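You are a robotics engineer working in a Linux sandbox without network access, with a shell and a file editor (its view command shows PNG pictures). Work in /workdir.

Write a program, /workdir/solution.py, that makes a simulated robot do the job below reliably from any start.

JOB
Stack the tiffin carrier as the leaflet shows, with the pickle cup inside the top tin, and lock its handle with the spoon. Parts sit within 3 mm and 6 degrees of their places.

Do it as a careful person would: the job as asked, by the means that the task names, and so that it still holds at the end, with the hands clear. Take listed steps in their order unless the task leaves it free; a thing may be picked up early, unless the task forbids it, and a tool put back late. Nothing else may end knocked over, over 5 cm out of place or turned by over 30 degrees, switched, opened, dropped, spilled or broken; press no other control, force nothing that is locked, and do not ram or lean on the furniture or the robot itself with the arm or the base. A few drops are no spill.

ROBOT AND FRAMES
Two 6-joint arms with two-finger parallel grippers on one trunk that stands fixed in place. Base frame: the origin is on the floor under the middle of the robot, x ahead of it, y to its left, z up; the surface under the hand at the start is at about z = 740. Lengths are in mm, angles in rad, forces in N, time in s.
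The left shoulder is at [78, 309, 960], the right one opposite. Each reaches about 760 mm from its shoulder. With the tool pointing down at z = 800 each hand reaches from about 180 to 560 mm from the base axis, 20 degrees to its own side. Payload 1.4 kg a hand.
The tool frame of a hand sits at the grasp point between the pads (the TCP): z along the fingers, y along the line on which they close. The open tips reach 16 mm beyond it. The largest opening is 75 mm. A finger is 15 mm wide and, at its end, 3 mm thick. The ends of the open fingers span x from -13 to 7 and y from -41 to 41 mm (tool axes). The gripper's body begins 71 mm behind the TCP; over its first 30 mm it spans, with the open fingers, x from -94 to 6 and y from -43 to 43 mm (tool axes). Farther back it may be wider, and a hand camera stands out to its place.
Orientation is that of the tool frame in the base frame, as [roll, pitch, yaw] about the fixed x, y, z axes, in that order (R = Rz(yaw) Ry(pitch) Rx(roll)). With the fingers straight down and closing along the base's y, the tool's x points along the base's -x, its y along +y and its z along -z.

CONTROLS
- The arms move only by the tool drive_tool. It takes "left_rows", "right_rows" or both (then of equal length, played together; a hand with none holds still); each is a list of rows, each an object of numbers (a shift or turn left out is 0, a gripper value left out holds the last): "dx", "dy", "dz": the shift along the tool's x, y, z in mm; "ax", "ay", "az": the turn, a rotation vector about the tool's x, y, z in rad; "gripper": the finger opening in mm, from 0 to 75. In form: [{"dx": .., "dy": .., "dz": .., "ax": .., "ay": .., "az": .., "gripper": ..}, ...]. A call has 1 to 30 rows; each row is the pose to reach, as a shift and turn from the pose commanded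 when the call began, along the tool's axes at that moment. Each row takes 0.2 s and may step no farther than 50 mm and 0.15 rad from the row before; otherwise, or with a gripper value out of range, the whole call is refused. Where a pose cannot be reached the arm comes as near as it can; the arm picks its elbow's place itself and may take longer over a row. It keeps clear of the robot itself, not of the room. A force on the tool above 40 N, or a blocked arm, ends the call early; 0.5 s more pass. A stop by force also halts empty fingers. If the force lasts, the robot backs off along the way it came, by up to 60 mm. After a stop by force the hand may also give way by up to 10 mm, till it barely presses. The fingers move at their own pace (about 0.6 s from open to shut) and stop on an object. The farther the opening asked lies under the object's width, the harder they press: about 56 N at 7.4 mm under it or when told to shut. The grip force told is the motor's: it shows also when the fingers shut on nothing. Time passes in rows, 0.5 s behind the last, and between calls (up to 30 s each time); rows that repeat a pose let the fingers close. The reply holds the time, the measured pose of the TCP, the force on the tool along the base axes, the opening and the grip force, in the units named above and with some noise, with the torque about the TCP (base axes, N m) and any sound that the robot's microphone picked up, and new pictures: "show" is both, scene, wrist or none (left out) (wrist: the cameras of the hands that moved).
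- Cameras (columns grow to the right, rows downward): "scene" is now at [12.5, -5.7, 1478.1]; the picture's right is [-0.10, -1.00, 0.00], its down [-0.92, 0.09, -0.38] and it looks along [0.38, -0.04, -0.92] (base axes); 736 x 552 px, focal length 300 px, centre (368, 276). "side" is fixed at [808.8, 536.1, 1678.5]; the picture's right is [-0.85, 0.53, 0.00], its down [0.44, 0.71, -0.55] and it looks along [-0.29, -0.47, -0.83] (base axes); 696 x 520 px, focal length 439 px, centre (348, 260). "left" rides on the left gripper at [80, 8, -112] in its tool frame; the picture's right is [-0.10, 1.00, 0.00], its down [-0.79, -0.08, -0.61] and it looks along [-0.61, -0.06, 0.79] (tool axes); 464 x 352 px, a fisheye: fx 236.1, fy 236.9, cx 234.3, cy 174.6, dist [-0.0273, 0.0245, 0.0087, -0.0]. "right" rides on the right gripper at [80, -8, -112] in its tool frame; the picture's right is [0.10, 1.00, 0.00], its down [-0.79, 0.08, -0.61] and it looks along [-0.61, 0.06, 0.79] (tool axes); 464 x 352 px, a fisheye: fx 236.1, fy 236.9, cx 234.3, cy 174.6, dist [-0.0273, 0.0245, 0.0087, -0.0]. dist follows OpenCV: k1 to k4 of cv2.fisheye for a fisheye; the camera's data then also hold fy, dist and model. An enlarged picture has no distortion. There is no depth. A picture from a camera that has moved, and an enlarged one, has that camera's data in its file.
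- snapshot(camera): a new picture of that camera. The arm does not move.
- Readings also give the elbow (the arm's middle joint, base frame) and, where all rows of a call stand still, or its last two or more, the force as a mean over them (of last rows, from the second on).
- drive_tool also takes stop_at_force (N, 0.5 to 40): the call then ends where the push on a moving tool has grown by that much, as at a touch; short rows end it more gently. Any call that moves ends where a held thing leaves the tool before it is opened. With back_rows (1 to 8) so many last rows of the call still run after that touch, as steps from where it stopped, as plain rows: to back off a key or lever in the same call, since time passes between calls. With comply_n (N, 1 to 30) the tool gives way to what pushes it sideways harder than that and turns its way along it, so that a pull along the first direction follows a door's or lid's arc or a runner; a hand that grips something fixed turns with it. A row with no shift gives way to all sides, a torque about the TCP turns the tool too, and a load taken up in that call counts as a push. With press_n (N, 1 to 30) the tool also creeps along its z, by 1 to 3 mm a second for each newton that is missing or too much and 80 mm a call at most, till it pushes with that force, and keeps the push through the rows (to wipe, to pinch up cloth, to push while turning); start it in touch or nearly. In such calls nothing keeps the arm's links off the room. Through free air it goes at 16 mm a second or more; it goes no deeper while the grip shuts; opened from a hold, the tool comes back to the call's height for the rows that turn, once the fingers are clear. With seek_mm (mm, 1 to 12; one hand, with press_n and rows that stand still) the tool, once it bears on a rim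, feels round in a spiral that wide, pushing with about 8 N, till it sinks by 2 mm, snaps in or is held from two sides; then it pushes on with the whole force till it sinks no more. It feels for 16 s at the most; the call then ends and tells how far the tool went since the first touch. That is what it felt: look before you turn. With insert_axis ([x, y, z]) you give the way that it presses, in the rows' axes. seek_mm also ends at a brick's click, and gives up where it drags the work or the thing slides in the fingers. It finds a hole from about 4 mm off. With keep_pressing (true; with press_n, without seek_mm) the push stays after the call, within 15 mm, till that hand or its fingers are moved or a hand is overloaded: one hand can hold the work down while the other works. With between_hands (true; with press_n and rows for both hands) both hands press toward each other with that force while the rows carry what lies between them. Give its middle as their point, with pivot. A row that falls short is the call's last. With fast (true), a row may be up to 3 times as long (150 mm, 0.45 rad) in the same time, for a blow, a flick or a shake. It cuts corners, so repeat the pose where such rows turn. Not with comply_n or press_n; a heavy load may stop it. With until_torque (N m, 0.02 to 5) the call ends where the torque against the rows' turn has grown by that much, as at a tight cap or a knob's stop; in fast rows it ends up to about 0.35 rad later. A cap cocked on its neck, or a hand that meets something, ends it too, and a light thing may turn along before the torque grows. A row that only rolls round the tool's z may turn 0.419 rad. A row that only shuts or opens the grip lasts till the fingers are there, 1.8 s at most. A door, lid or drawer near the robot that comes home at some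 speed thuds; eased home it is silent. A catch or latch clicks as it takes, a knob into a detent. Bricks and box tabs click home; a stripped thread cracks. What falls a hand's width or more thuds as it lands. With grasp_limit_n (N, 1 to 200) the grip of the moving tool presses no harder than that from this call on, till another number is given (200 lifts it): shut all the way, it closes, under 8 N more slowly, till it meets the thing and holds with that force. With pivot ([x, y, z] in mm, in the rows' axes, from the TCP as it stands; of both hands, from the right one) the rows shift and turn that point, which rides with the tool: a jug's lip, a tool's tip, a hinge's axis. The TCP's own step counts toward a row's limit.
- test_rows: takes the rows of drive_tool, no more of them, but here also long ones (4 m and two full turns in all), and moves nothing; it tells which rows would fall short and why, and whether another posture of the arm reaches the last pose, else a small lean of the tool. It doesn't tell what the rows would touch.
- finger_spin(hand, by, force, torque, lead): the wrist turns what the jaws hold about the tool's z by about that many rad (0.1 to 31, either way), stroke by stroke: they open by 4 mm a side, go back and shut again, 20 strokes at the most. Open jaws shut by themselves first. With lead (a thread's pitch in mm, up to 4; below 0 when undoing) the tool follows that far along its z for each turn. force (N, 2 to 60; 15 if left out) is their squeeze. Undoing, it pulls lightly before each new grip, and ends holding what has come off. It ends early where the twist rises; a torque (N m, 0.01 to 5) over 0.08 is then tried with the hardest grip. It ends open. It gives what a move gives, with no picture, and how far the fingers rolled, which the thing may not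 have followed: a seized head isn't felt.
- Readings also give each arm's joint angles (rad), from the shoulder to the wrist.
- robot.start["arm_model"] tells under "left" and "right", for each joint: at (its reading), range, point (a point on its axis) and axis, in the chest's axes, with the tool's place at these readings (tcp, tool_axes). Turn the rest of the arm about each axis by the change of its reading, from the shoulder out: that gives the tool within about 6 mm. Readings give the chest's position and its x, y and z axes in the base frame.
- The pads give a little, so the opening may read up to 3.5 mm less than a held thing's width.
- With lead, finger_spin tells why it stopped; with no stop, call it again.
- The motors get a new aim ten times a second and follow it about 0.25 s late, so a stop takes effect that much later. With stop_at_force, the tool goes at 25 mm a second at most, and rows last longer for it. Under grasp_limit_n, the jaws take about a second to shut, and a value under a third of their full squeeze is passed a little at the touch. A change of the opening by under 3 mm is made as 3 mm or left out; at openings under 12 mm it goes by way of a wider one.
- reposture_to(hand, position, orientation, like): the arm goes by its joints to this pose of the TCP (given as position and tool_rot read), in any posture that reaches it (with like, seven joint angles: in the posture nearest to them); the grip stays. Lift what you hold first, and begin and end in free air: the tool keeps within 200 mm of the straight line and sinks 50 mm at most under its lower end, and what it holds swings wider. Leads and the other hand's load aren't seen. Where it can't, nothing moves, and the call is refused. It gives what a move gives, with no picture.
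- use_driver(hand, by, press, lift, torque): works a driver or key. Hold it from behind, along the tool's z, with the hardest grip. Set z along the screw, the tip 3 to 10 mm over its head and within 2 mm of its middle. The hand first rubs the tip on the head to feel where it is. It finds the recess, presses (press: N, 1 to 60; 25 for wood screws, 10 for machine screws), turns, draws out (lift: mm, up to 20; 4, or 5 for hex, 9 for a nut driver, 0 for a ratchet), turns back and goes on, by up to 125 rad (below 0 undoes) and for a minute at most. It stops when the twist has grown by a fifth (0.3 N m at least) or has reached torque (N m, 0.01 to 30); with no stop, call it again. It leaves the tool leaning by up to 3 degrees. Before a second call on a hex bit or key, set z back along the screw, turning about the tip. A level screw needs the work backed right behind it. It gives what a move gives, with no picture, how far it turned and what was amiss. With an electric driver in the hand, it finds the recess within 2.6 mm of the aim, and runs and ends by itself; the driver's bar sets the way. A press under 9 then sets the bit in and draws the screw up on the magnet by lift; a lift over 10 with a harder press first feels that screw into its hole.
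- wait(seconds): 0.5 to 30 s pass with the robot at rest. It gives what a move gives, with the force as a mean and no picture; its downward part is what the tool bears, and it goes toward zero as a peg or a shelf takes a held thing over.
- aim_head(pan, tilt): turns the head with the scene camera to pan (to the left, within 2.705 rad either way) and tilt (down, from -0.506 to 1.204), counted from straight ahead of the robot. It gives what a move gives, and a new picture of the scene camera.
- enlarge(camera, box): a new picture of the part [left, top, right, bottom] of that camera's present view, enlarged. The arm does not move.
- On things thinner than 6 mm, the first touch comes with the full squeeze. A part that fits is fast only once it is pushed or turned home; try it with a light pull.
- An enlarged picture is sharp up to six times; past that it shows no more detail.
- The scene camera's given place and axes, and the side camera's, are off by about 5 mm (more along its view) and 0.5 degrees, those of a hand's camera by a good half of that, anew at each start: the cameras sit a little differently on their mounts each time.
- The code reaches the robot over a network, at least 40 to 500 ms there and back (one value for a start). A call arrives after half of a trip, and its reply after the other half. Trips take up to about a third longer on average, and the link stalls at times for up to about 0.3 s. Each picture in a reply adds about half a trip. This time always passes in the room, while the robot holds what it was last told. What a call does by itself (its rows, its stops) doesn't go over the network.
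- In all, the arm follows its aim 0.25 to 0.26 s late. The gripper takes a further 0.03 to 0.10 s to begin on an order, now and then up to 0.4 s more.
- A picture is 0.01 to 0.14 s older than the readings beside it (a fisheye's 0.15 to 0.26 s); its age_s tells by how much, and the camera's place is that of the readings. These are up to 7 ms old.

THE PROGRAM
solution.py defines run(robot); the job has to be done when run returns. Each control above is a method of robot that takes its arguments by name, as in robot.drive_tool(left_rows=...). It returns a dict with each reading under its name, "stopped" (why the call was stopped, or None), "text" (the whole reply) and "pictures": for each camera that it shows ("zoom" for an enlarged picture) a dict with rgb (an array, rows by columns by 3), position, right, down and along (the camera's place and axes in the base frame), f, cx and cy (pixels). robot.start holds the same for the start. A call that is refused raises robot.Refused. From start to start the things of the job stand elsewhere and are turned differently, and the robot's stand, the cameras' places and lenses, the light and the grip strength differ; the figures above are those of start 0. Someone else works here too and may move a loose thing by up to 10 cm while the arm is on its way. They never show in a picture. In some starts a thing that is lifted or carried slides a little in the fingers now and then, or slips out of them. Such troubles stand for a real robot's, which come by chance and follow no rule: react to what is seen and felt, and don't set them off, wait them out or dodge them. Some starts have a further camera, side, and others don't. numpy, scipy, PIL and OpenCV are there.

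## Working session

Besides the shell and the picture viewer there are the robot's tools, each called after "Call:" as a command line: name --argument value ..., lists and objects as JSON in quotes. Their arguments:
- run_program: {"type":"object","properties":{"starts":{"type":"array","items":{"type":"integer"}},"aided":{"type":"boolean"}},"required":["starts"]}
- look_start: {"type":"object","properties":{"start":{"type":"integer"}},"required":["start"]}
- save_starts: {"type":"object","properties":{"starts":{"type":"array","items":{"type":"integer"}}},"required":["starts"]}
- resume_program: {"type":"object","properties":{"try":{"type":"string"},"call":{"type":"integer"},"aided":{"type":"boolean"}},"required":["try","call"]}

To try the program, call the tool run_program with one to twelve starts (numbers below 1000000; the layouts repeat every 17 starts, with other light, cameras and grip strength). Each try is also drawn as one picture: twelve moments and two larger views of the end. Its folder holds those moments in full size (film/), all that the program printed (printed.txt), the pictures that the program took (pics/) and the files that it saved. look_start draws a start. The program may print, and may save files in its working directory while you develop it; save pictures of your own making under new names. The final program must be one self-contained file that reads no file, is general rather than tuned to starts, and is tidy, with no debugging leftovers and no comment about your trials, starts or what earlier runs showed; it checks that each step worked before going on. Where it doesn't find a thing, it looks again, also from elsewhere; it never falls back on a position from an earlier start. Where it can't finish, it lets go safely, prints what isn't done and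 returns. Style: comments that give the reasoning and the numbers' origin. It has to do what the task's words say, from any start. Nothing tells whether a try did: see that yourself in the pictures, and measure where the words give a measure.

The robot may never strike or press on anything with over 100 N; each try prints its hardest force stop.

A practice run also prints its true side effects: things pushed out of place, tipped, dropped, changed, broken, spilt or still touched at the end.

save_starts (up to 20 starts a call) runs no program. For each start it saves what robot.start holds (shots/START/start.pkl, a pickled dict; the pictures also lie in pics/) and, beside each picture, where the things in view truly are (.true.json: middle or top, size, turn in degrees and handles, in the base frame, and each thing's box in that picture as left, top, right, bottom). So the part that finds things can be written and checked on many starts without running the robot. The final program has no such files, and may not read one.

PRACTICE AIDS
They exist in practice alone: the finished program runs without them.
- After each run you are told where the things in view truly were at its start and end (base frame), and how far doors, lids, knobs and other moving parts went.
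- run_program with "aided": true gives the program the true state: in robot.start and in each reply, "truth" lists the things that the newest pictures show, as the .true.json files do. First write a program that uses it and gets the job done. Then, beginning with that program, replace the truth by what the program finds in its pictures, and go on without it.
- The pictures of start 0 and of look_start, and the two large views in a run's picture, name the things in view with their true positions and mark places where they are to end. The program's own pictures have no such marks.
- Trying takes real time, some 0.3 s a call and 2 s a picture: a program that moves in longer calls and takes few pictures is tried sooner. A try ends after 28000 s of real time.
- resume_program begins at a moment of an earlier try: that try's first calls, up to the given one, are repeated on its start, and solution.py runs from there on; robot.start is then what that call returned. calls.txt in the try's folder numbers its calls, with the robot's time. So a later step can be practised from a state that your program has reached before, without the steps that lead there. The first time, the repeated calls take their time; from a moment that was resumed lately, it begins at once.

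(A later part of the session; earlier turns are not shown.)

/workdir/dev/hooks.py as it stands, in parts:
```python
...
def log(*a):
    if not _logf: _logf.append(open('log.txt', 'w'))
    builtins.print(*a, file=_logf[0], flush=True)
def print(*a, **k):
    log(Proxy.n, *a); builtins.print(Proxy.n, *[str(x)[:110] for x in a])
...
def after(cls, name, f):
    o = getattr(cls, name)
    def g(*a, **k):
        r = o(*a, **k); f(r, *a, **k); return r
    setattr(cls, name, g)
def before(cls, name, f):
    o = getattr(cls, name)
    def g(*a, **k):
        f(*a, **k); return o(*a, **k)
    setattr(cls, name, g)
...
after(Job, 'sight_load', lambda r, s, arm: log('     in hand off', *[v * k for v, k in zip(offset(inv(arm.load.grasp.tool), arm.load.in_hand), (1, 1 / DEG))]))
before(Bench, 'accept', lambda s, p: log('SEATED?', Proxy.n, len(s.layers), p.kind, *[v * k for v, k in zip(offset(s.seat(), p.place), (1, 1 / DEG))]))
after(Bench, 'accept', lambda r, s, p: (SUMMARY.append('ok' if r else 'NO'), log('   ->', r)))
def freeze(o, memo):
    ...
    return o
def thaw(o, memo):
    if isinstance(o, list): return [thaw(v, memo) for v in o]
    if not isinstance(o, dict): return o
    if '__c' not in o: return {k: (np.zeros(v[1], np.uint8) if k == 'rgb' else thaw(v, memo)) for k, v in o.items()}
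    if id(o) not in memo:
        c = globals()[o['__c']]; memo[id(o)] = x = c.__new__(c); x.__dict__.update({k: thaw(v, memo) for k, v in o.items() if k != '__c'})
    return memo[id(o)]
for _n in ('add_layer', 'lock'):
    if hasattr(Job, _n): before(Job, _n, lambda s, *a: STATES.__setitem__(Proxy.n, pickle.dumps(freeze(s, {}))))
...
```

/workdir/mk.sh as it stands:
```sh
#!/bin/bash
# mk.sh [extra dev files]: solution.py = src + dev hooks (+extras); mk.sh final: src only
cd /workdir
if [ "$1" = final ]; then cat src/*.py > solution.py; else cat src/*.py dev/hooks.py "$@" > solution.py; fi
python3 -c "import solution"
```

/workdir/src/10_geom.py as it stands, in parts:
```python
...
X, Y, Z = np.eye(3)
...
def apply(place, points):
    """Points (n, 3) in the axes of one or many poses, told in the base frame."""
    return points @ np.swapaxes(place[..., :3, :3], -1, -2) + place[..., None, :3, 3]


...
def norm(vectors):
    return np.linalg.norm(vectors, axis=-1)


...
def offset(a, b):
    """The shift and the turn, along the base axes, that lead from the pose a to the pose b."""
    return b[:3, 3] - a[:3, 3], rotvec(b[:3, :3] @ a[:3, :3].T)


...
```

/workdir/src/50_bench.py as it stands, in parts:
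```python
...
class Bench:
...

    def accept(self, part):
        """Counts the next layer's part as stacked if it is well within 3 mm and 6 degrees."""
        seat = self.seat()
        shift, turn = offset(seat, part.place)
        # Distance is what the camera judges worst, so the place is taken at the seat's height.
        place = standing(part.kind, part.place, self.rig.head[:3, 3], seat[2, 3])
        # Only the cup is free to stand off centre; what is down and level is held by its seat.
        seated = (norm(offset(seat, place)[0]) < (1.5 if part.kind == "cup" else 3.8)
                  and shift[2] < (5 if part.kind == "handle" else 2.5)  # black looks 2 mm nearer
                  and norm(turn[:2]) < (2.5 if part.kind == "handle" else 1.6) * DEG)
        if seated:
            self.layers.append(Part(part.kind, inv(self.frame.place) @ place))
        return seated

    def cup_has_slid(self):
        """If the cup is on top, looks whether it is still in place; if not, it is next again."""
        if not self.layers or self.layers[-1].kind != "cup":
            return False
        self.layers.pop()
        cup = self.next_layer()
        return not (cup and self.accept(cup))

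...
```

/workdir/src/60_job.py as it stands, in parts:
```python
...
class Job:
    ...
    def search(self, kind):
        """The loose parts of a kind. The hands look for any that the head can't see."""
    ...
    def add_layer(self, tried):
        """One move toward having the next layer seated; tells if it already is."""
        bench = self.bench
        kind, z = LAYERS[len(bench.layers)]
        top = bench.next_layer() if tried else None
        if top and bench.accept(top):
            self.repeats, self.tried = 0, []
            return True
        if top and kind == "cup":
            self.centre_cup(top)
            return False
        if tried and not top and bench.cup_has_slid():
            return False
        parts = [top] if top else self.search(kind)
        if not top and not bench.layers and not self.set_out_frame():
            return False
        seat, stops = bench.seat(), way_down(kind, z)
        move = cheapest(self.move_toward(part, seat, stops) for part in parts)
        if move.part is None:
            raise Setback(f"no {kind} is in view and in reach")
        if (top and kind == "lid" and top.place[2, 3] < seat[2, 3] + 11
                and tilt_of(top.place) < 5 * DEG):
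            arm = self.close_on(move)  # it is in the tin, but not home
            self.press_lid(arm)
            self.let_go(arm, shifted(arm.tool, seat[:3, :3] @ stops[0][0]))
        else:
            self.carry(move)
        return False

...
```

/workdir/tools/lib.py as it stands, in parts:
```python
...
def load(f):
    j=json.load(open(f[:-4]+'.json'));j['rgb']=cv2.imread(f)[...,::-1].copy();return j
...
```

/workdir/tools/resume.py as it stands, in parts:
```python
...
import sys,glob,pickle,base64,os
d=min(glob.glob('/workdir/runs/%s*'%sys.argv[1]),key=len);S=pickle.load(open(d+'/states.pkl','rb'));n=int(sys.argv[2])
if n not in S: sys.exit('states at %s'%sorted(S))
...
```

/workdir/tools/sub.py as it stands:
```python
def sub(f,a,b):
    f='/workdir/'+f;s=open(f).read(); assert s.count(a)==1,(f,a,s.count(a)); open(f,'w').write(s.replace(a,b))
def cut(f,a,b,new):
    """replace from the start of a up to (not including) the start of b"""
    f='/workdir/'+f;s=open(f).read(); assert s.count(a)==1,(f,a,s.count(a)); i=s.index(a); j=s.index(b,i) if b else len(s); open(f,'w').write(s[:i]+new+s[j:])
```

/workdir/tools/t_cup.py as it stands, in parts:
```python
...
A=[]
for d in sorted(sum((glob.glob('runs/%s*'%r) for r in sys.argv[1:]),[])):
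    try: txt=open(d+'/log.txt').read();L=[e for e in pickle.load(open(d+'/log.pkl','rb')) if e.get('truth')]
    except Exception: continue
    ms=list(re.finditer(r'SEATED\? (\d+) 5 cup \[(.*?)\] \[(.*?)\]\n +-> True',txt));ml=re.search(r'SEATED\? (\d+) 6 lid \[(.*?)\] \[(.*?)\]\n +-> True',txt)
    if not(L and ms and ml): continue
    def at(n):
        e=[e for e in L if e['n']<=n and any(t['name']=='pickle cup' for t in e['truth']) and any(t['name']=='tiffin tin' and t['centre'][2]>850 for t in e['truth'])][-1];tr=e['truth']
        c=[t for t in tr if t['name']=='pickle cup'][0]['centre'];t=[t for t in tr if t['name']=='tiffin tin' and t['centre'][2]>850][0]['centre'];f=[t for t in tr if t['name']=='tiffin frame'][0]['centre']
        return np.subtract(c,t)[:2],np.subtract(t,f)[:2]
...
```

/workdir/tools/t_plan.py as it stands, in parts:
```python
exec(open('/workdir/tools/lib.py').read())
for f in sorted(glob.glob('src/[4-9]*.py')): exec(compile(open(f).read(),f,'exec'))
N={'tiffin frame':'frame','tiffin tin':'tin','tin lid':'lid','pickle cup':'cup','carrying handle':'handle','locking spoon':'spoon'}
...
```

```bash
cd /workdir; cat >> tools/t_cup.py <<'E'
B=[]
for d in sorted(sum((glob.glob('runs/%s*'%r) for r in sys.argv[1:]),[])):
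    try: txt=open(d+'/log.txt').read();L=[e for e in pickle.load(open(d+'/log.pkl','rb')) if e.get('truth')]
    except Exception: continue
    ms=list(re.finditer(r'SEATED\? (\d+) 5 cup \[(.*?)\] \[(.*?)\]\n +-> True',txt));ml=re.search(r'SEATED\? (\d+) 6 lid \[(.*?)\] \[(.*?)\]\n +-> True',txt)
    if not(L and ms and ml): continue
    n=int(ms[0][1]);S=pickle.load(open(d+'/states.pkl','rb'));k=min(k for k in S if k>=n)
    _h=open('dev/hooks.py').read();exec(_h[_h.index('def thaw'):_h.index('for _n in')])
    for f in sorted(glob.glob('src/[4-9]*.py')): exec(compile(open(f).read(),f,'exec'))
    b=thaw(pickle.loads(S[k]),{}).bench;st=b.stack
    if len(st)<6: continue
    def at(n):
        e=[e for e in L if e['n']<=n and any(t['name']=='pickle cup' for t in e['truth']) and any(t['name']=='tiffin tin' and t['centre'][2]>850 for t in e['truth'])][-1];tr=e['truth']
        c=[t for t in tr if t['name']=='pickle cup'][0]['centre'];t=[t for t in tr if t['name']=='tiffin tin' and t['centre'][2]>850][0]['centre'];f=[t for t in tr if t['name']=='tiffin frame'][0]['centre']
        return np.subtract(c,t)[:2],np.subtract(t,f)[:2]
    ax=lambda z:apply(b.frame.place,Z[None]*z)[0,:2]
    B.append(np.r_[st[5].place[:2,3]-ax(102),st[4].place[:2,3]-ax(98),*at(n),at(1e9)[0]])
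B=np.array(B);c,t,ct,tf,end=B[:,:2],B[:,2:4],B[:,4:6],B[:,6:8],B[:,8:]
print(len(B),'cup est',c.mean(0),c.std(0),'tin est',t.mean(0),t.std(0),'true tin-frame',tf.mean(0),tf.std(0))
for w in (0,.5,1): print(w,'resid now',(ct-(c-w*t)).mean(0),(ct-(c-w*t)).std(0),'end',(end-(c-w*t)).mean(0),(end-(c-w*t)).std(0))
print('cup-frame resid',(ct+tf-c).mean(0),(ct+tf-c).std(0))
E
python3 tools/t_cup.py 045 046 048 052 | tail -6; grep -h "SEATED? [0-9]* 5 cup" -A1 runs/05[3-8]*/log.txt | grep -v '^--' | paste - - | awk '{print $NF}' | sort | uniq -c; grep -c "TAKE.*cup" runs/05[3-8]*/log.txt | cut -d: -f2 | sort | uniq -c
```

```text
{'name': 'tiffin frame', 'centre': [355.0, -8.0, 829.0], 'size': [120.0, 120.0, 177.0], 'yaw': -95.0, 'tilt': 0, 'foot_top_z': [740.0, 917.0]}
47 cup est [0.59 0.12] [0.57 0.86] tin est [ 0.51 -0.14] [0.45 0.58] true tin-frame [ 0.98 -0.23] [0.48 0.59]
0 resid now [-0.95  0.22] [0.5  0.64] end [-0.86  0.17] [0.48 0.7 ]
0.5 resid now [-0.69  0.15] [0.5  0.46] end [-0.61  0.1 ] [0.5  0.53]
1 resid now [-0.43  0.08] [0.6  0.43] end [-0.35  0.03] [0.61 0.48]
cup-frame resid [ 0.03 -0.02] [0.44 0.41]
     11 False
     71 True
      1 0
     62 1
      7 2
      1 3
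      1 4
```

```bash
cd /workdir; grep -n "def seat" -B1 -A14 src/50_bench.py; grep -n "seat()" src/*.py | grep -v spoon_seat | head -20
```

```text
247-
248:    def seat(self):
249-        """Where the next layer belongs. A tin has some play, and its lid and cup go by it."""
250-        kind, z = LAYERS[len(self.layers)]
251-        tins = [part.place[:3, 3] * [1, 1, 0] for part in self.layers if part.kind == "tin"]
252-        play = tins[-1] * {"lid": 1, "cup": 0.5}.get(kind, 0) if tins else 0 * Z
253-        return self.frame.place @ pose(play + Z * z)
254-
255-    def next_layer(self):
256-        """The next layer's part if it is on the stack, well seated or not; else None."""
257-        kind, seat = LAYERS[len(self.layers)][0], self.seat()
258-        span, spread = (32, spreads(50, 1, 1, 1)) if kind == "cup" else (15, FREE)
259-        for lift in (0,) if kind == "cup" else (0, 22):
260-            fit = self.examine(kind, shifted(seat, Z * lift), span, spread, 20 * DEG)
261-            if (fit.share > 0.6 and self.frame.distance(fit.place) < span
262-                    and fit.place[2, 3] > seat[2, 3] - 8):
src/50_bench.py:257:        kind, seat = LAYERS[len(self.layers)][0], self.seat()
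src/50_bench.py:268:        seat = self.seat()
src/60_job.py:440:        goal, solids = matched("cup", self.bench.seat(), cup.place), self.bench.solids()
src/60_job.py:534:        seat, stops = bench.seat(), way_down(kind, z)
src/60_job.py:596:            return inv(seat()) @ arm.tool @ arm.load.in_hand
src/60_job.py:599:        arm.glide(seat() @ pose(lying()[0, 3] * X, LEANING) @ inv(arm.load.in_hand), 7)
src/60_job.py:610:            return (seat() @ pose((post, 0, sill), rot(Y * (1 - sill) / (2 * POST_X)))
src/60_job.py:615:        self.guide(arm, goal, [(short * seat()[:3, 0], slack) for short, slack in stops
src/60_job.py:621:            arm.glide(shifted(arm.tool, -short * seat()[:3, 0]), slack=0.5, loose=0 * Z)
src/60_job.py:625:        arm.glide(shifted(arm.tool, -(3.5 + across) * seat()[:3, 1]), 2)
```

```bash
cd /workdir; cat > /tmp/ed.py <<'E'
exec(open('/workdir/tools/sub.py').read())
sub('src/50_bench.py','def accept(self, part):','def accept(self, part, tries):')
sub('src/50_bench.py','''        seated = (norm(offset(seat, place)[0]) < (1.5 if part.kind == "cup" else 3.8)
''','''        # The last lid may jolt it by a millimetre, so it is centred better than it need be.
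        allowed = min(1 + 0.2 * tries, 1.8) if part.kind == "cup" else 3.8
        seated = (norm(offset(seat, place)[0]) < allowed
''')
sub('src/50_bench.py','cup and self.accept(cup))','cup and self.accept(cup, tries=3))')
sub('src/60_job.py','bench.accept(top):','bench.accept(top, len(self.tried)):')
sub('dev/hooks.py',"before(Bench, 'accept', lambda s, p:","before(Bench, 'accept', lambda s, p, *a, **k:")
sub('dev/hooks.py',"after(Bench, 'accept', lambda r, s, p:","after(Bench, 'accept', lambda r, s, p, *a, **k:")
E
python3 /tmp/ed.py; grep -n "accept(" src/*.py; awk 'length>100' src/*.py; ./mk.sh; cp -r src bak/src_run060
```

```text
src/50_bench.py:266:    def accept(self, part, tries):
src/50_bench.py:288:        return not (cup and self.accept(cup, tries=3))
src/60_job.py:523:        if top and bench.accept(top, len(self.tried)):
```

Call:
run_program --starts '[242,243,252,255,258,259,260,262,263,264,265,266]'

```text
start 242: the program ran to its end; ended at 1002 s after 608 calls; force stops 0; side effects: none; picture: runs/060_start242/film.png
truly, at the start (base frame, mm): tiffin frame middle [403.0, -30.0, 829.0], turned -91.0 degrees; tiffin tin middle [526.0, 140.0, 764.0], turned -22.0 degrees; tin lid middle [299.0, 211.0, 750.0], turned 63.0 degrees; tiffin tin middle [464.0, -195.0, 764.0], turned 39.0 degrees; tin lid middle [240.0, -286.0, 750.0], turned -7.0 degrees; tiffin tin middle [422.0, 417.0, 764.0], turned -93.0 degrees; tin lid middle [437.0, -481.0, 750.0], turned 137.0 degrees; pickle cup middle [516.0, 279.0, 752.0], turned -77.0 degrees; carrying handle middle [274.0, -59.0, 763.0], turned -86.0 degrees; locking spoon middle [198.0, -99.0, 761.0], turned -88.0 degrees; spoon rest middle [198.0, -94.0, 752.0], turned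 -88.0 degrees
truly, at the end (base frame, mm): tiffin frame middle [347.0, 9.0, 829.0], turned -87.0 degrees; tiffin tin middle [348.0, 9.0, 815.0], turned -87.0 degrees; tin lid middle [348.0, 8.0, 785.0], turned 176.0 degrees; tiffin tin middle [348.0, 8.0, 862.0], turned 92.0 degrees; tin lid middle [348.0, 8.0, 878.0], turned -34.0 degrees; tiffin tin middle [348.0, 8.0, 769.0], turned 93.0 degrees; tin lid middle [349.0, 9.0, 832.0], turned -180.0 degrees; pickle cup middle [347.0, 8.0, 854.0], turned -146.0 degrees; carrying handle middle [347.0, 10.0, 911.0], turned 93.0 degrees; locking spoon middle [348.0, -10.0, 896.0], turned -88.0 degrees; spoon rest middle [198.0, -94.0, 752.0], turned -88.0 degrees
han@24 fra@58 tin@89 ok lid@134 ok tin@169 ok lid@215 ok tin@257 ok cup@298 ok lid@345 ok han@381 ok spo@428 spo@488 spo@548 spo@576 cpu 93

start 243: the program ran to its end; ended at 1634 s after 717 calls; force stops 0; side effects: none; picture: runs/060_start243/film.png
truly, at the start (base frame, mm): tiffin frame middle [522.0, 108.0, 829.0], turned -101.0 degrees; tiffin tin middle [587.0, 333.0, 764.0], turned 153.0 degrees; tin lid middle [420.0, 285.0, 750.0], turned -90.0 degrees; tiffin tin middle [684.0, -93.0, 764.0], turned 90.0 degrees; tin lid middle [485.0, -57.0, 750.0], turned -151.0 degrees; tiffin tin middle [566.0, 505.0, 764.0], turned -86.0 degrees; tin lid middle [401.0, -255.0, 750.0], turned 44.0 degrees; pickle cup middle [317.0, 375.0, 752.0], turned 167.0 degrees; carrying handle middle [392.0, 121.0, 763.0], turned 81.0 degrees; locking spoon middle [292.0, 59.0, 761.0], turned -93.0 degrees; spoon rest middle [293.0, 64.0, 752.0], turned -93.0 degrees
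truly, at the end (base frame, mm): tiffin frame middle [408.0, -3.0, 829.0], turned -93.0 degrees; tiffin tin middle [409.0, -3.0, 815.0], turned 87.0 degrees; tin lid middle [410.0, -4.0, 878.0], turned -83.0 degrees; tiffin tin middle [409.0, -3.0, 862.0], turned 87.0 degrees; tin lid middle [410.0, -2.0, 832.0], turned 26.0 degrees; tiffin tin middle [409.0, -2.0, 769.0], turned -93.0 degrees; tin lid middle [409.0, -2.0, 785.0], turned 101.0 degrees; pickle cup middle [409.0, -3.0, 854.0], turned 4.0 degrees; carrying handle middle [409.0, -3.0, 911.0], turned -93.0 degrees; locking spoon middle [406.0, -23.0, 896.0], turned -93.0 degrees
lid@24 han@54 fra@82 tin@113 tin@146 ok lid@189 ok tin@229 ok lid@266 ok tin@302 tin@328 ok cup@371 ok lid@405 ok han@443 han@480 ok spo@523 spo@585 spo@629 spo@657 spo@687 cpu 187

start 252: the program ran to its end; ended at 1287 s after 693 calls; force stops 0; side effects: none; picture: runs/060_start252/film.png
truly, at the start (base frame, mm): tiffin frame middle [543.0, 94.0, 829.0], turned -9.0 degrees; tiffin tin middle [579.0, 292.0, 764.0], turned -77.0 degrees; tin lid middle [420.0, 235.0, 750.0], turned -90.0 degrees; tiffin tin middle [572.0, -114.0, 764.0], turned 43.0 degrees; tin lid middle [405.0, -119.0, 750.0], turned -78.0 degrees; tiffin tin middle [378.0, 464.0, 764.0], turned 109.0 degrees; tin lid middle [546.0, -310.0, 750.0], turned 137.0 degrees; pickle cup middle [400.0, 339.0, 752.0], turned 129.0 degrees; carrying handle middle [407.0, 64.0, 763.0], turned -95.0 degrees; locking spoon middle [294.0, 103.0, 761.0], turned -90.0 degrees; spoon rest middle [294.0, 109.0, 752.0], turned -90.0 degrees
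truly, at the end (base frame, mm): tiffin frame middle [408.0, 5.0, 829.0], turned -90.0 degrees; tiffin tin middle [409.0, 5.0, 815.0], turned 90.0 degrees; tin lid middle [410.0, 5.0, 785.0], turned -129.0 degrees; tiffin tin middle [409.0, 6.0, 862.0], turned 91.0 degrees; tin lid middle [410.0, 6.0, 832.0], turned -7.0 degrees; tiffin tin middle [409.0, 5.0, 769.0], turned -90.0 degrees; tin lid middle [409.0, 7.0, 878.0], turned -173.0 degrees; pickle cup middle [409.0, 5.0, 854.0], turned 108.0 degrees; carrying handle middle [408.0, 6.0, 911.0], turned -89.0 degrees; locking spoon middle [408.0, -14.0, 896.0], turned -91.0 degrees
lid@28 han@56 fra@85 tin@118 ok lid@164 ok tin@200 tin@229 ok lid@271 ok tin@307 ok cup@347 NO cup@402 ok lid@428 ok han@467 ok spo@517 spo@590 spo@662 cpu 107

start 255: the program ran to its end; ended at 1418 s after 767 calls; force stops 0; side effects: none; picture: runs/060_start255/film.png
truly, at the start (base frame, mm): tiffin frame middle [605.0, 5.0, 829.0], turned -32.0 degrees; tiffin tin middle [590.0, 187.0, 764.0], turned -99.0 degrees; tin lid middle [439.0, 205.0, 750.0], turned -80.0 degrees; tiffin tin middle [725.0, -180.0, 764.0], turned -38.0 degrees; tin lid middle [436.0, -238.0, 750.0], turned -95.0 degrees; tiffin tin middle [599.0, 427.0, 764.0], turned 172.0 degrees; tin lid middle [520.0, -423.0, 750.0], turned 80.0 degrees; pickle cup middle [429.0, 440.0, 752.0], turned -163.0 degrees; carrying handle middle [434.0, -26.0, 763.0], turned -111.0 degrees; locking spoon middle [313.0, 73.0, 761.0], turned -101.0 degrees; spoon rest middle [315.0, 78.0, 752.0], turned -101.0 degrees
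truly, at the end (base frame, mm): tiffin frame middle [417.0, 3.0, 829.0], turned -90.0 degrees; tiffin tin middle [418.0, 2.0, 815.0], turned 90.0 degrees; tin lid middle [419.0, 2.0, 832.0], turned -40.0 degrees; tiffin tin middle [418.0, 3.0, 862.0], turned 90.0 degrees; tin lid middle [418.0, 3.0, 878.0], turned -105.0 degrees; tiffin tin middle [418.0, 2.0, 769.0], turned 91.0 degrees; tin lid middle [418.0, 2.0, 785.0], turned 101.0 degrees; pickle cup middle [419.0, 3.0, 854.0], turned 137.0 degrees; carrying handle middle [417.0, 4.0, 911.0], turned 91.0 degrees; locking spoon middle [417.0, -17.0, 896.0], turned -90.0 degrees
100 Trying again: the left arm was stopped: stopped in row 7 (left hand): the held thing left the tool; the commanded pose is no
han@28 fra@59 tin@91 tin@109 ok lid@165 ok tin@211 tin@241 ok lid@274 ok tin@310 tin@346 ok cup@384 NO cup@416 ok lid@444 ok han@484 ok spo@541 spo@596 spo@648 spo@682 spo@708 spo@735 cpu 183

start 258: the program ran to its end; ended at 1086 s after 611 calls; force stops 0; side effects: none; picture: runs/060_start258/film.png
truly, at the start (base frame, mm): tiffin frame middle [517.0, 80.0, 829.0], turned 7.0 degrees; tiffin tin middle [523.0, 293.0, 764.0], turned -115.0 degrees; tin lid middle [345.0, 227.0, 750.0], turned 165.0 degrees; tiffin tin middle [655.0, -92.0, 764.0], turned 170.0 degrees; tin lid middle [423.0, -92.0, 750.0], turned 45.0 degrees; tiffin tin middle [466.0, 494.0, 764.0], turned 69.0 degrees; tin lid middle [422.0, -283.0, 750.0], turned 75.0 degrees; pickle cup middle [293.0, 452.0, 752.0], turned -162.0 degrees; carrying handle middle [335.0, 70.0, 763.0], turned -90.0 degrees; locking spoon middle [244.0, 38.0, 761.0], turned -95.0 degrees
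truly, at the end (base frame, mm): tiffin frame middle [370.0, -5.0, 829.0], turned 89.0 degrees; tiffin tin middle [371.0, -6.0, 862.0], turned 89.0 degrees; tin lid middle [372.0, -6.0, 878.0], turned -176.0 degrees; tiffin tin middle [371.0, -6.0, 815.0], turned -92.0 degrees; tin lid middle [370.0, -6.0, 832.0], turned -75.0 degrees; tiffin tin middle [371.0, -6.0, 769.0], turned -91.0 degrees; tin lid middle [371.0, -5.0, 785.0], turned 14.0 degrees; pickle cup middle [371.0, -5.0, 854.0], turned 16.0 degrees; carrying handle middle [370.0, -4.0, 911.0], turned -91.0 degrees; locking spoon middle [369.0, -24.0, 896.0], turned -92.0 degrees
han@27 lid@51 fra@84 tin@117 ok lid@162 ok tin@200 ok lid@252 ok tin@291 ok cup@332 ok lid@365 ok han@403 ok spo@467 spo@532 spo@585 cpu 94

start 259: the program ran to its end; ended at 1238 s after 640 calls; force stops 0; side effects: none; picture: runs/060_start259/film.png
truly, at the start (base frame, mm): tiffin frame middle [403.0, -30.0, 829.0], turned -91.0 degrees; tiffin tin middle [526.0, 140.0, 764.0], turned -22.0 degrees; tin lid middle [299.0, 211.0, 750.0], turned 63.0 degrees; tiffin tin middle [464.0, -195.0, 764.0], turned 39.0 degrees; tin lid middle [240.0, -286.0, 750.0], turned -7.0 degrees; tiffin tin middle [422.0, 417.0, 764.0], turned -93.0 degrees; tin lid middle [437.0, -481.0, 750.0], turned 137.0 degrees; pickle cup middle [516.0, 279.0, 752.0], turned -77.0 degrees; carrying handle middle [274.0, -59.0, 763.0], turned -86.0 degrees; locking spoon middle [198.0, -99.0, 761.0], turned -88.0 degrees; spoon rest middle [198.0, -94.0, 752.0], turned -88.0 degrees
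truly, at the end (base frame, mm): tiffin frame middle [348.0, 5.0, 829.0], turned -89.0 degrees; tiffin tin middle [348.0, 4.0, 815.0], turned -89.0 degrees; tin lid middle [348.0, 4.0, 832.0], turned 65.0 degrees; tiffin tin middle [349.0, 4.0, 862.0], turned 91.0 degrees; tin lid middle [349.0, 3.0, 878.0], turned -37.0 degrees; tiffin tin middle [348.0, 5.0, 769.0], turned 91.0 degrees; tin lid middle [347.0, 5.0, 785.0], turned 179.0 degrees; pickle cup middle [349.0, 3.0, 854.0], turned -147.0 degrees; carrying handle middle [348.0, 6.0, 911.0], turned 92.0 degrees; locking spoon middle [347.0, -14.0, 896.0], turned -89.0 degrees; spoon rest middle [198.0, -94.0, 752.0], turned -88.0 degrees
han@27 fra@59 tin@88 ok lid@131 ok tin@168 ok lid@204 ok tin@242 ok cup@280 ok lid@322 ok han@361 ok spo@409 spo@470 spo@533 spo@559 spo@583 spo@613 cpu 106

start 260: the program ran to its end; ended at 1339 s after 747 calls; force stops 0; side effects: none; picture: runs/060_start260/film.png
truly, at the start (base frame, mm): tiffin frame middle [522.0, 108.0, 829.0], turned -101.0 degrees; tiffin tin middle [587.0, 333.0, 764.0], turned 153.0 degrees; tin lid middle [420.0, 285.0, 750.0], turned -90.0 degrees; tiffin tin middle [684.0, -93.0, 764.0], turned 90.0 degrees; tin lid middle [485.0, -57.0, 750.0], turned -151.0 degrees; tiffin tin middle [566.0, 505.0, 764.0], turned -86.0 degrees; tin lid middle [401.0, -255.0, 750.0], turned 44.0 degrees; pickle cup middle [317.0, 375.0, 752.0], turned 167.0 degrees; carrying handle middle [392.0, 121.0, 763.0], turned 81.0 degrees; locking spoon middle [292.0, 59.0, 761.0], turned -93.0 degrees; spoon rest middle [293.0, 64.0, 752.0], turned -93.0 degrees
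truly, at the end (base frame, mm): tiffin frame middle [412.0, 2.0, 829.0], turned -93.0 degrees; tiffin tin middle [413.0, 1.0, 815.0], turned 88.0 degrees; tin lid middle [414.0, 0.0, 878.0], turned -83.0 degrees; tiffin tin middle [413.0, 1.0, 862.0], turned 87.0 degrees; tin lid middle [412.0, 0.0, 832.0], turned -154.0 degrees; tiffin tin middle [412.0, 2.0, 769.0], turned -92.0 degrees; tin lid middle [412.0, 2.0, 785.0], turned 102.0 degrees; pickle cup middle [413.0, 2.0, 854.0], turned 5.0 degrees; carrying handle middle [413.0, 3.0, 911.0], turned 87.0 degrees; locking spoon middle [410.0, -17.0, 896.0], turned -93.0 degrees
lid@24 han@55 fra@85 tin@120 tin@148 ok lid@199 ok tin@241 ok lid@285 ok tin@323 tin@352 ok cup@391 ok lid@426 ok han@466 ok spo@513 spo@582 spo@648 spo@673 spo@718 cpu 162

start 262: the program ran to its end; ended at 1126 s after 599 calls; force stops 0; side effects: none; picture: runs/060_start262/film.png
truly, at the start (base frame, mm): tiffin frame middle [567.0, 101.0, 829.0], turned -84.0 degrees; tiffin tin middle [529.0, 279.0, 764.0], turned -52.0 degrees; tin lid middle [334.0, 223.0, 750.0], turned -98.0 degrees; tiffin tin middle [556.0, -68.0, 764.0], turned 23.0 degrees; tin lid middle [313.0, -231.0, 750.0], turned -114.0 degrees; tiffin tin middle [514.0, 496.0, 764.0], turned 77.0 degrees; tin lid middle [554.0, -297.0, 750.0], turned 24.0 degrees; pickle cup middle [311.0, 400.0, 752.0], turned 30.0 degrees; carrying handle middle [413.0, 97.0, 763.0], turned -178.0 degrees; locking spoon middle [293.0, 0.0, 761.0], turned -80.0 degrees; spoon rest middle [293.0, 5.0, 752.0], turned -80.0 degrees
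truly, at the end (base frame, mm): tiffin frame middle [417.0, -6.0, 829.0], turned -93.0 degrees; tiffin tin middle [418.0, -6.0, 862.0], turned -93.0 degrees; tin lid middle [419.0, -8.0, 832.0], turned -29.0 degrees; tiffin tin middle [418.0, -6.0, 769.0], turned 87.0 degrees; tin lid middle [418.0, -6.0, 785.0], turned 163.0 degrees; tiffin tin middle [418.0, -7.0, 815.0], turned 87.0 degrees; tin lid middle [419.0, -6.0, 878.0], turned 71.0 degrees; pickle cup middle [418.0, -6.0, 854.0], turned 4.0 degrees; carrying handle middle [417.0, -6.0, 911.0], turned -94.0 degrees; locking spoon middle [416.0, -25.0, 896.0], turned -94.0 degrees
han@27 fra@59 tin@92 ok lid@125 ok tin@163 tin@192 ok lid@244 ok tin@281 ok cup@327 NO cup@365 ok lid@392 ok han@436 ok spo@483 spo@552 cpu 132

start 263: the program ran to its end; ended at 1139 s after 682 calls; force stops 0; side effects: none; picture: runs/060_start263/film.png
truly, at the start (base frame, mm): tiffin frame middle [434.0, 162.0, 829.0], turned 177.0 degrees; tiffin tin middle [532.0, 370.0, 764.0], turned -74.0 degrees; tin lid middle [354.0, 348.0, 750.0], turned 49.0 degrees; tiffin tin middle [540.0, -25.0, 764.0], turned 90.0 degrees; tin lid middle [305.0, 3.0, 750.0], turned -83.0 degrees; tiffin tin middle [513.0, 593.0, 764.0], turned 115.0 degrees; tin lid middle [466.0, -208.0, 750.0], turned 125.0 degrees; pickle cup middle [342.0, 532.0, 752.0], turned -148.0 degrees; carrying handle middle [285.0, 165.0, 763.0], turned -116.0 degrees; locking spoon middle [181.0, 210.0, 761.0], turned -90.0 degrees; spoon rest middle [181.0, 215.0, 752.0], turned -90.0 degrees
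truly, at the end (base frame, mm): tiffin frame middle [353.0, -10.0, 829.0], turned -94.0 degrees; tiffin tin middle [354.0, -10.0, 769.0], turned 86.0 degrees; tin lid middle [353.0, -10.0, 878.0], turned -95.0 degrees; tiffin tin middle [353.0, -10.0, 862.0], turned 85.0 degrees; tin lid middle [353.0, -10.0, 785.0], turned -176.0 degrees; tiffin tin middle [352.0, -10.0, 815.0], turned -95.0 degrees; tin lid middle [353.0, -10.0, 832.0], turned -160.0 degrees; pickle cup middle [353.0, -10.0, 854.0], turned 49.0 degrees; carrying handle middle [354.0, -9.0, 911.0], turned -94.0 degrees; locking spoon middle [350.0, -30.0, 896.0], turned -94.0 degrees; spoon rest middle [181.0, 215.0, 752.0], turned -90.0 degrees
lid@52 fra@82 tin@116 ok lid@162 ok tin@201 ok lid@256 ok tin@300 ok cup@357 ok lid@399 ok han@440 ok spo@488 spo@576 spo@630 spo@656 cpu 179

start 264: the program ran to its end; ended at 1227 s after 580 calls; force stops 0; side effects: none; picture: runs/060_start264/film.png
truly, at the start (base frame, mm): tiffin frame middle [399.0, 119.0, 829.0], turned -96.0 degrees; tiffin tin middle [462.0, 293.0, 764.0], turned -53.0 degrees; tin lid middle [234.0, 314.0, 750.0], turned 11.0 degrees; tiffin tin middle [645.0, 57.0, 764.0], turned -18.0 degrees; tin lid middle [341.0, -62.0, 750.0], turned -128.0 degrees; tiffin tin middle [416.0, 520.0, 764.0], turned -148.0 degrees; tin lid middle [633.0, -158.0, 750.0], turned 180.0 degrees; pickle cup middle [253.0, 439.0, 752.0], turned 28.0 degrees; carrying handle middle [281.0, 127.0, 763.0], turned -90.0 degrees; locking spoon middle [209.0, 99.0, 761.0], turned -94.0 degrees; spoon rest middle [210.0, 104.0, 752.0], turned -94.0 degrees; leaflet middle [686.0, 453.0, 873.0], turned -93.0 degrees
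truly, at the end (base frame, mm): tiffin frame middle [345.0, -28.0, 829.0], turned -101.0 degrees; tiffin tin middle [346.0, -29.0, 815.0], turned -101.0 degrees; tin lid middle [347.0, -29.0, 832.0], turned -99.0 degrees; tiffin tin middle [347.0, -27.0, 862.0], turned -101.0 degrees; tin lid middle [346.0, -30.0, 785.0], turned -170.0 degrees; tiffin tin middle [345.0, -29.0, 769.0], turned 79.0 degrees; tin lid middle [347.0, -27.0, 879.0], turned -91.0 degrees; pickle cup middle [347.0, -27.0, 854.0], turned -13.0 degrees; carrying handle middle [346.0, -27.0, 912.0], turned -101.0 degrees; locking spoon middle [341.0, -48.0, 896.0], turned -102.0 degrees; spoon rest middle [210.0, 104.0, 752.0], turned -94.0 degrees
lid@25 fra@53 tin@79 ok lid@119 ok tin@152 ok lid@184 ok tin@219 ok cup@255 NO cup@297 ok lid@319 ok han@358 ok spo@408 spo@462 spo@519 spo@549 cpu 88

start 265: the program ran to its end; ended at 1164 s after 538 calls; force stops 0; side effects: none; picture: runs/060_start265/film.png
truly, at the start (base frame, mm): tiffin frame middle [404.0, 7.0, 829.0], turned -95.0 degrees; tiffin tin middle [520.0, 186.0, 764.0], turned -118.0 degrees; tin lid middle [312.0, 173.0, 750.0], turned -92.0 degrees; tiffin tin middle [586.0, -75.0, 764.0], turned 104.0 degrees; tin lid middle [340.0, -147.0, 750.0], turned -79.0 degrees; tiffin tin middle [366.0, 466.0, 764.0], turned -42.0 degrees; tin lid middle [364.0, -316.0, 750.0], turned 48.0 degrees; pickle cup middle [316.0, 278.0, 752.0], turned -176.0 degrees; carrying handle middle [285.0, 20.0, 763.0], turned -90.0 degrees; locking spoon middle [194.0, -52.0, 761.0], turned -75.0 degrees; spoon rest middle [193.0, -47.0, 752.0], turned -75.0 degrees
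truly, at the end (base frame, mm): tiffin frame middle [369.0, -2.0, 829.0], turned -92.0 degrees; tiffin tin middle [370.0, -1.0, 815.0], turned 88.0 degrees; tin lid middle [370.0, -2.0, 878.0], turned -54.0 degrees; tiffin tin middle [370.0, -2.0, 862.0], turned 87.0 degrees; tin lid middle [370.0, -1.0, 832.0], turned -61.0 degrees; tiffin tin middle [370.0, -2.0, 769.0], turned -92.0 degrees; tin lid middle [371.0, -2.0, 785.0], turned 116.0 degrees; pickle cup middle [369.0, -2.0, 854.0], turned 46.0 degrees; carrying handle middle [370.0, -1.0, 911.0], turned -92.0 degrees; locking spoon middle [367.0, -22.0, 896.0], turned -92.0 degrees
han@24 fra@56 tin@85 ok lid@140 ok tin@173 ok lid@222 ok tin@257 tin@286 ok cup@327 ok lid@358 ok han@396 ok spo@437 spo@496 cpu 99

start 266: the program ran to its end; ended at 1145 s after 558 calls; force stops 0; side effects: none; picture: runs/060_start266/film.png
truly, at the start (base frame, mm): tiffin frame middle [523.0, 144.0, 829.0], turned -121.0 degrees; tiffin tin middle [447.0, 353.0, 764.0], turned -94.0 degrees; tin lid middle [301.0, 364.0, 750.0], turned -106.0 degrees; tiffin tin middle [549.0, -73.0, 764.0], turned 84.0 degrees; tin lid middle [377.0, -53.0, 750.0], turned -103.0 degrees; tiffin tin middle [535.0, 531.0, 764.0], turned 146.0 degrees; tin lid middle [395.0, -218.0, 750.0], turned 8.0 degrees; pickle cup middle [344.0, 506.0, 752.0], turned -25.0 degrees; carrying handle middle [353.0, 175.0, 763.0], turned -80.0 degrees; locking spoon middle [257.0, 147.0, 761.0], turned -96.0 degrees; spoon rest middle [258.0, 153.0, 752.0], turned -96.0 degrees
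truly, at the end (base frame, mm): tiffin frame middle [361.0, 6.0, 829.0], turned -94.0 degrees; tiffin tin middle [362.0, 6.0, 769.0], turned -94.0 degrees; tin lid middle [363.0, 5.0, 832.0], turned 71.0 degrees; tiffin tin middle [362.0, 5.0, 815.0], turned 86.0 degrees; tin lid middle [363.0, 6.0, 878.0], turned -59.0 degrees; tiffin tin middle [362.0, 6.0, 862.0], turned 86.0 degrees; tin lid middle [363.0, 6.0, 785.0], turned -17.0 degrees; pickle cup middle [363.0, 6.0, 854.0], turned -81.0 degrees; carrying handle middle [362.0, 7.0, 911.0], turned -94.0 degrees; locking spoon middle [359.0, -13.0, 896.0], turned -95.0 degrees; spoon rest middle [258.0, 153.0, 752.0], turned -96.0 degrees
31 Trying again: the lid isn't where it was
lid@28 lid@38 fra@69 tin@109 ok lid@150 ok tin@186 tin@216 ok lid@260 ok tin@299 ok cup@342 ok lid@374 ok han@413 ok spo@454 spo@519 cpu 105
```

```bash
cd /workdir; diff -r src bak/src_run060 && ./mk.sh final; cp solution.py bak/final_061.py; awk 'length>100' solution.py | wc -l; grep -c "DEV HOOKS" solution.py; md5sum solution.py; diff bak/final_059.py solution.py
```

```text
0
0
c8a9e8b0d5886710505ddc828d031a68  solution.py
1698c1698
<     def accept(self, part):
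---
>     def accept(self, part, tries):
1705c1705,1707
<         seated = (norm(offset(seat, place)[0]) < (1.5 if part.kind == "cup" else 3.8)
---
>         # The last lid may jolt it by a millimetre, so it is centred better than it need be.
>         allowed = min(1 + 0.2 * tries, 1.8) if part.kind == "cup" else 3.8
>         seated = (norm(offset(seat, place)[0]) < allowed
1718c1720
<         return not (cup and self.accept(cup))
---
>         return not (cup and self.accept(cup, tries=3))
2298c2300
<         if top and bench.accept(top):
---
>         if top and bench.accept(top, len(self.tried)):
```

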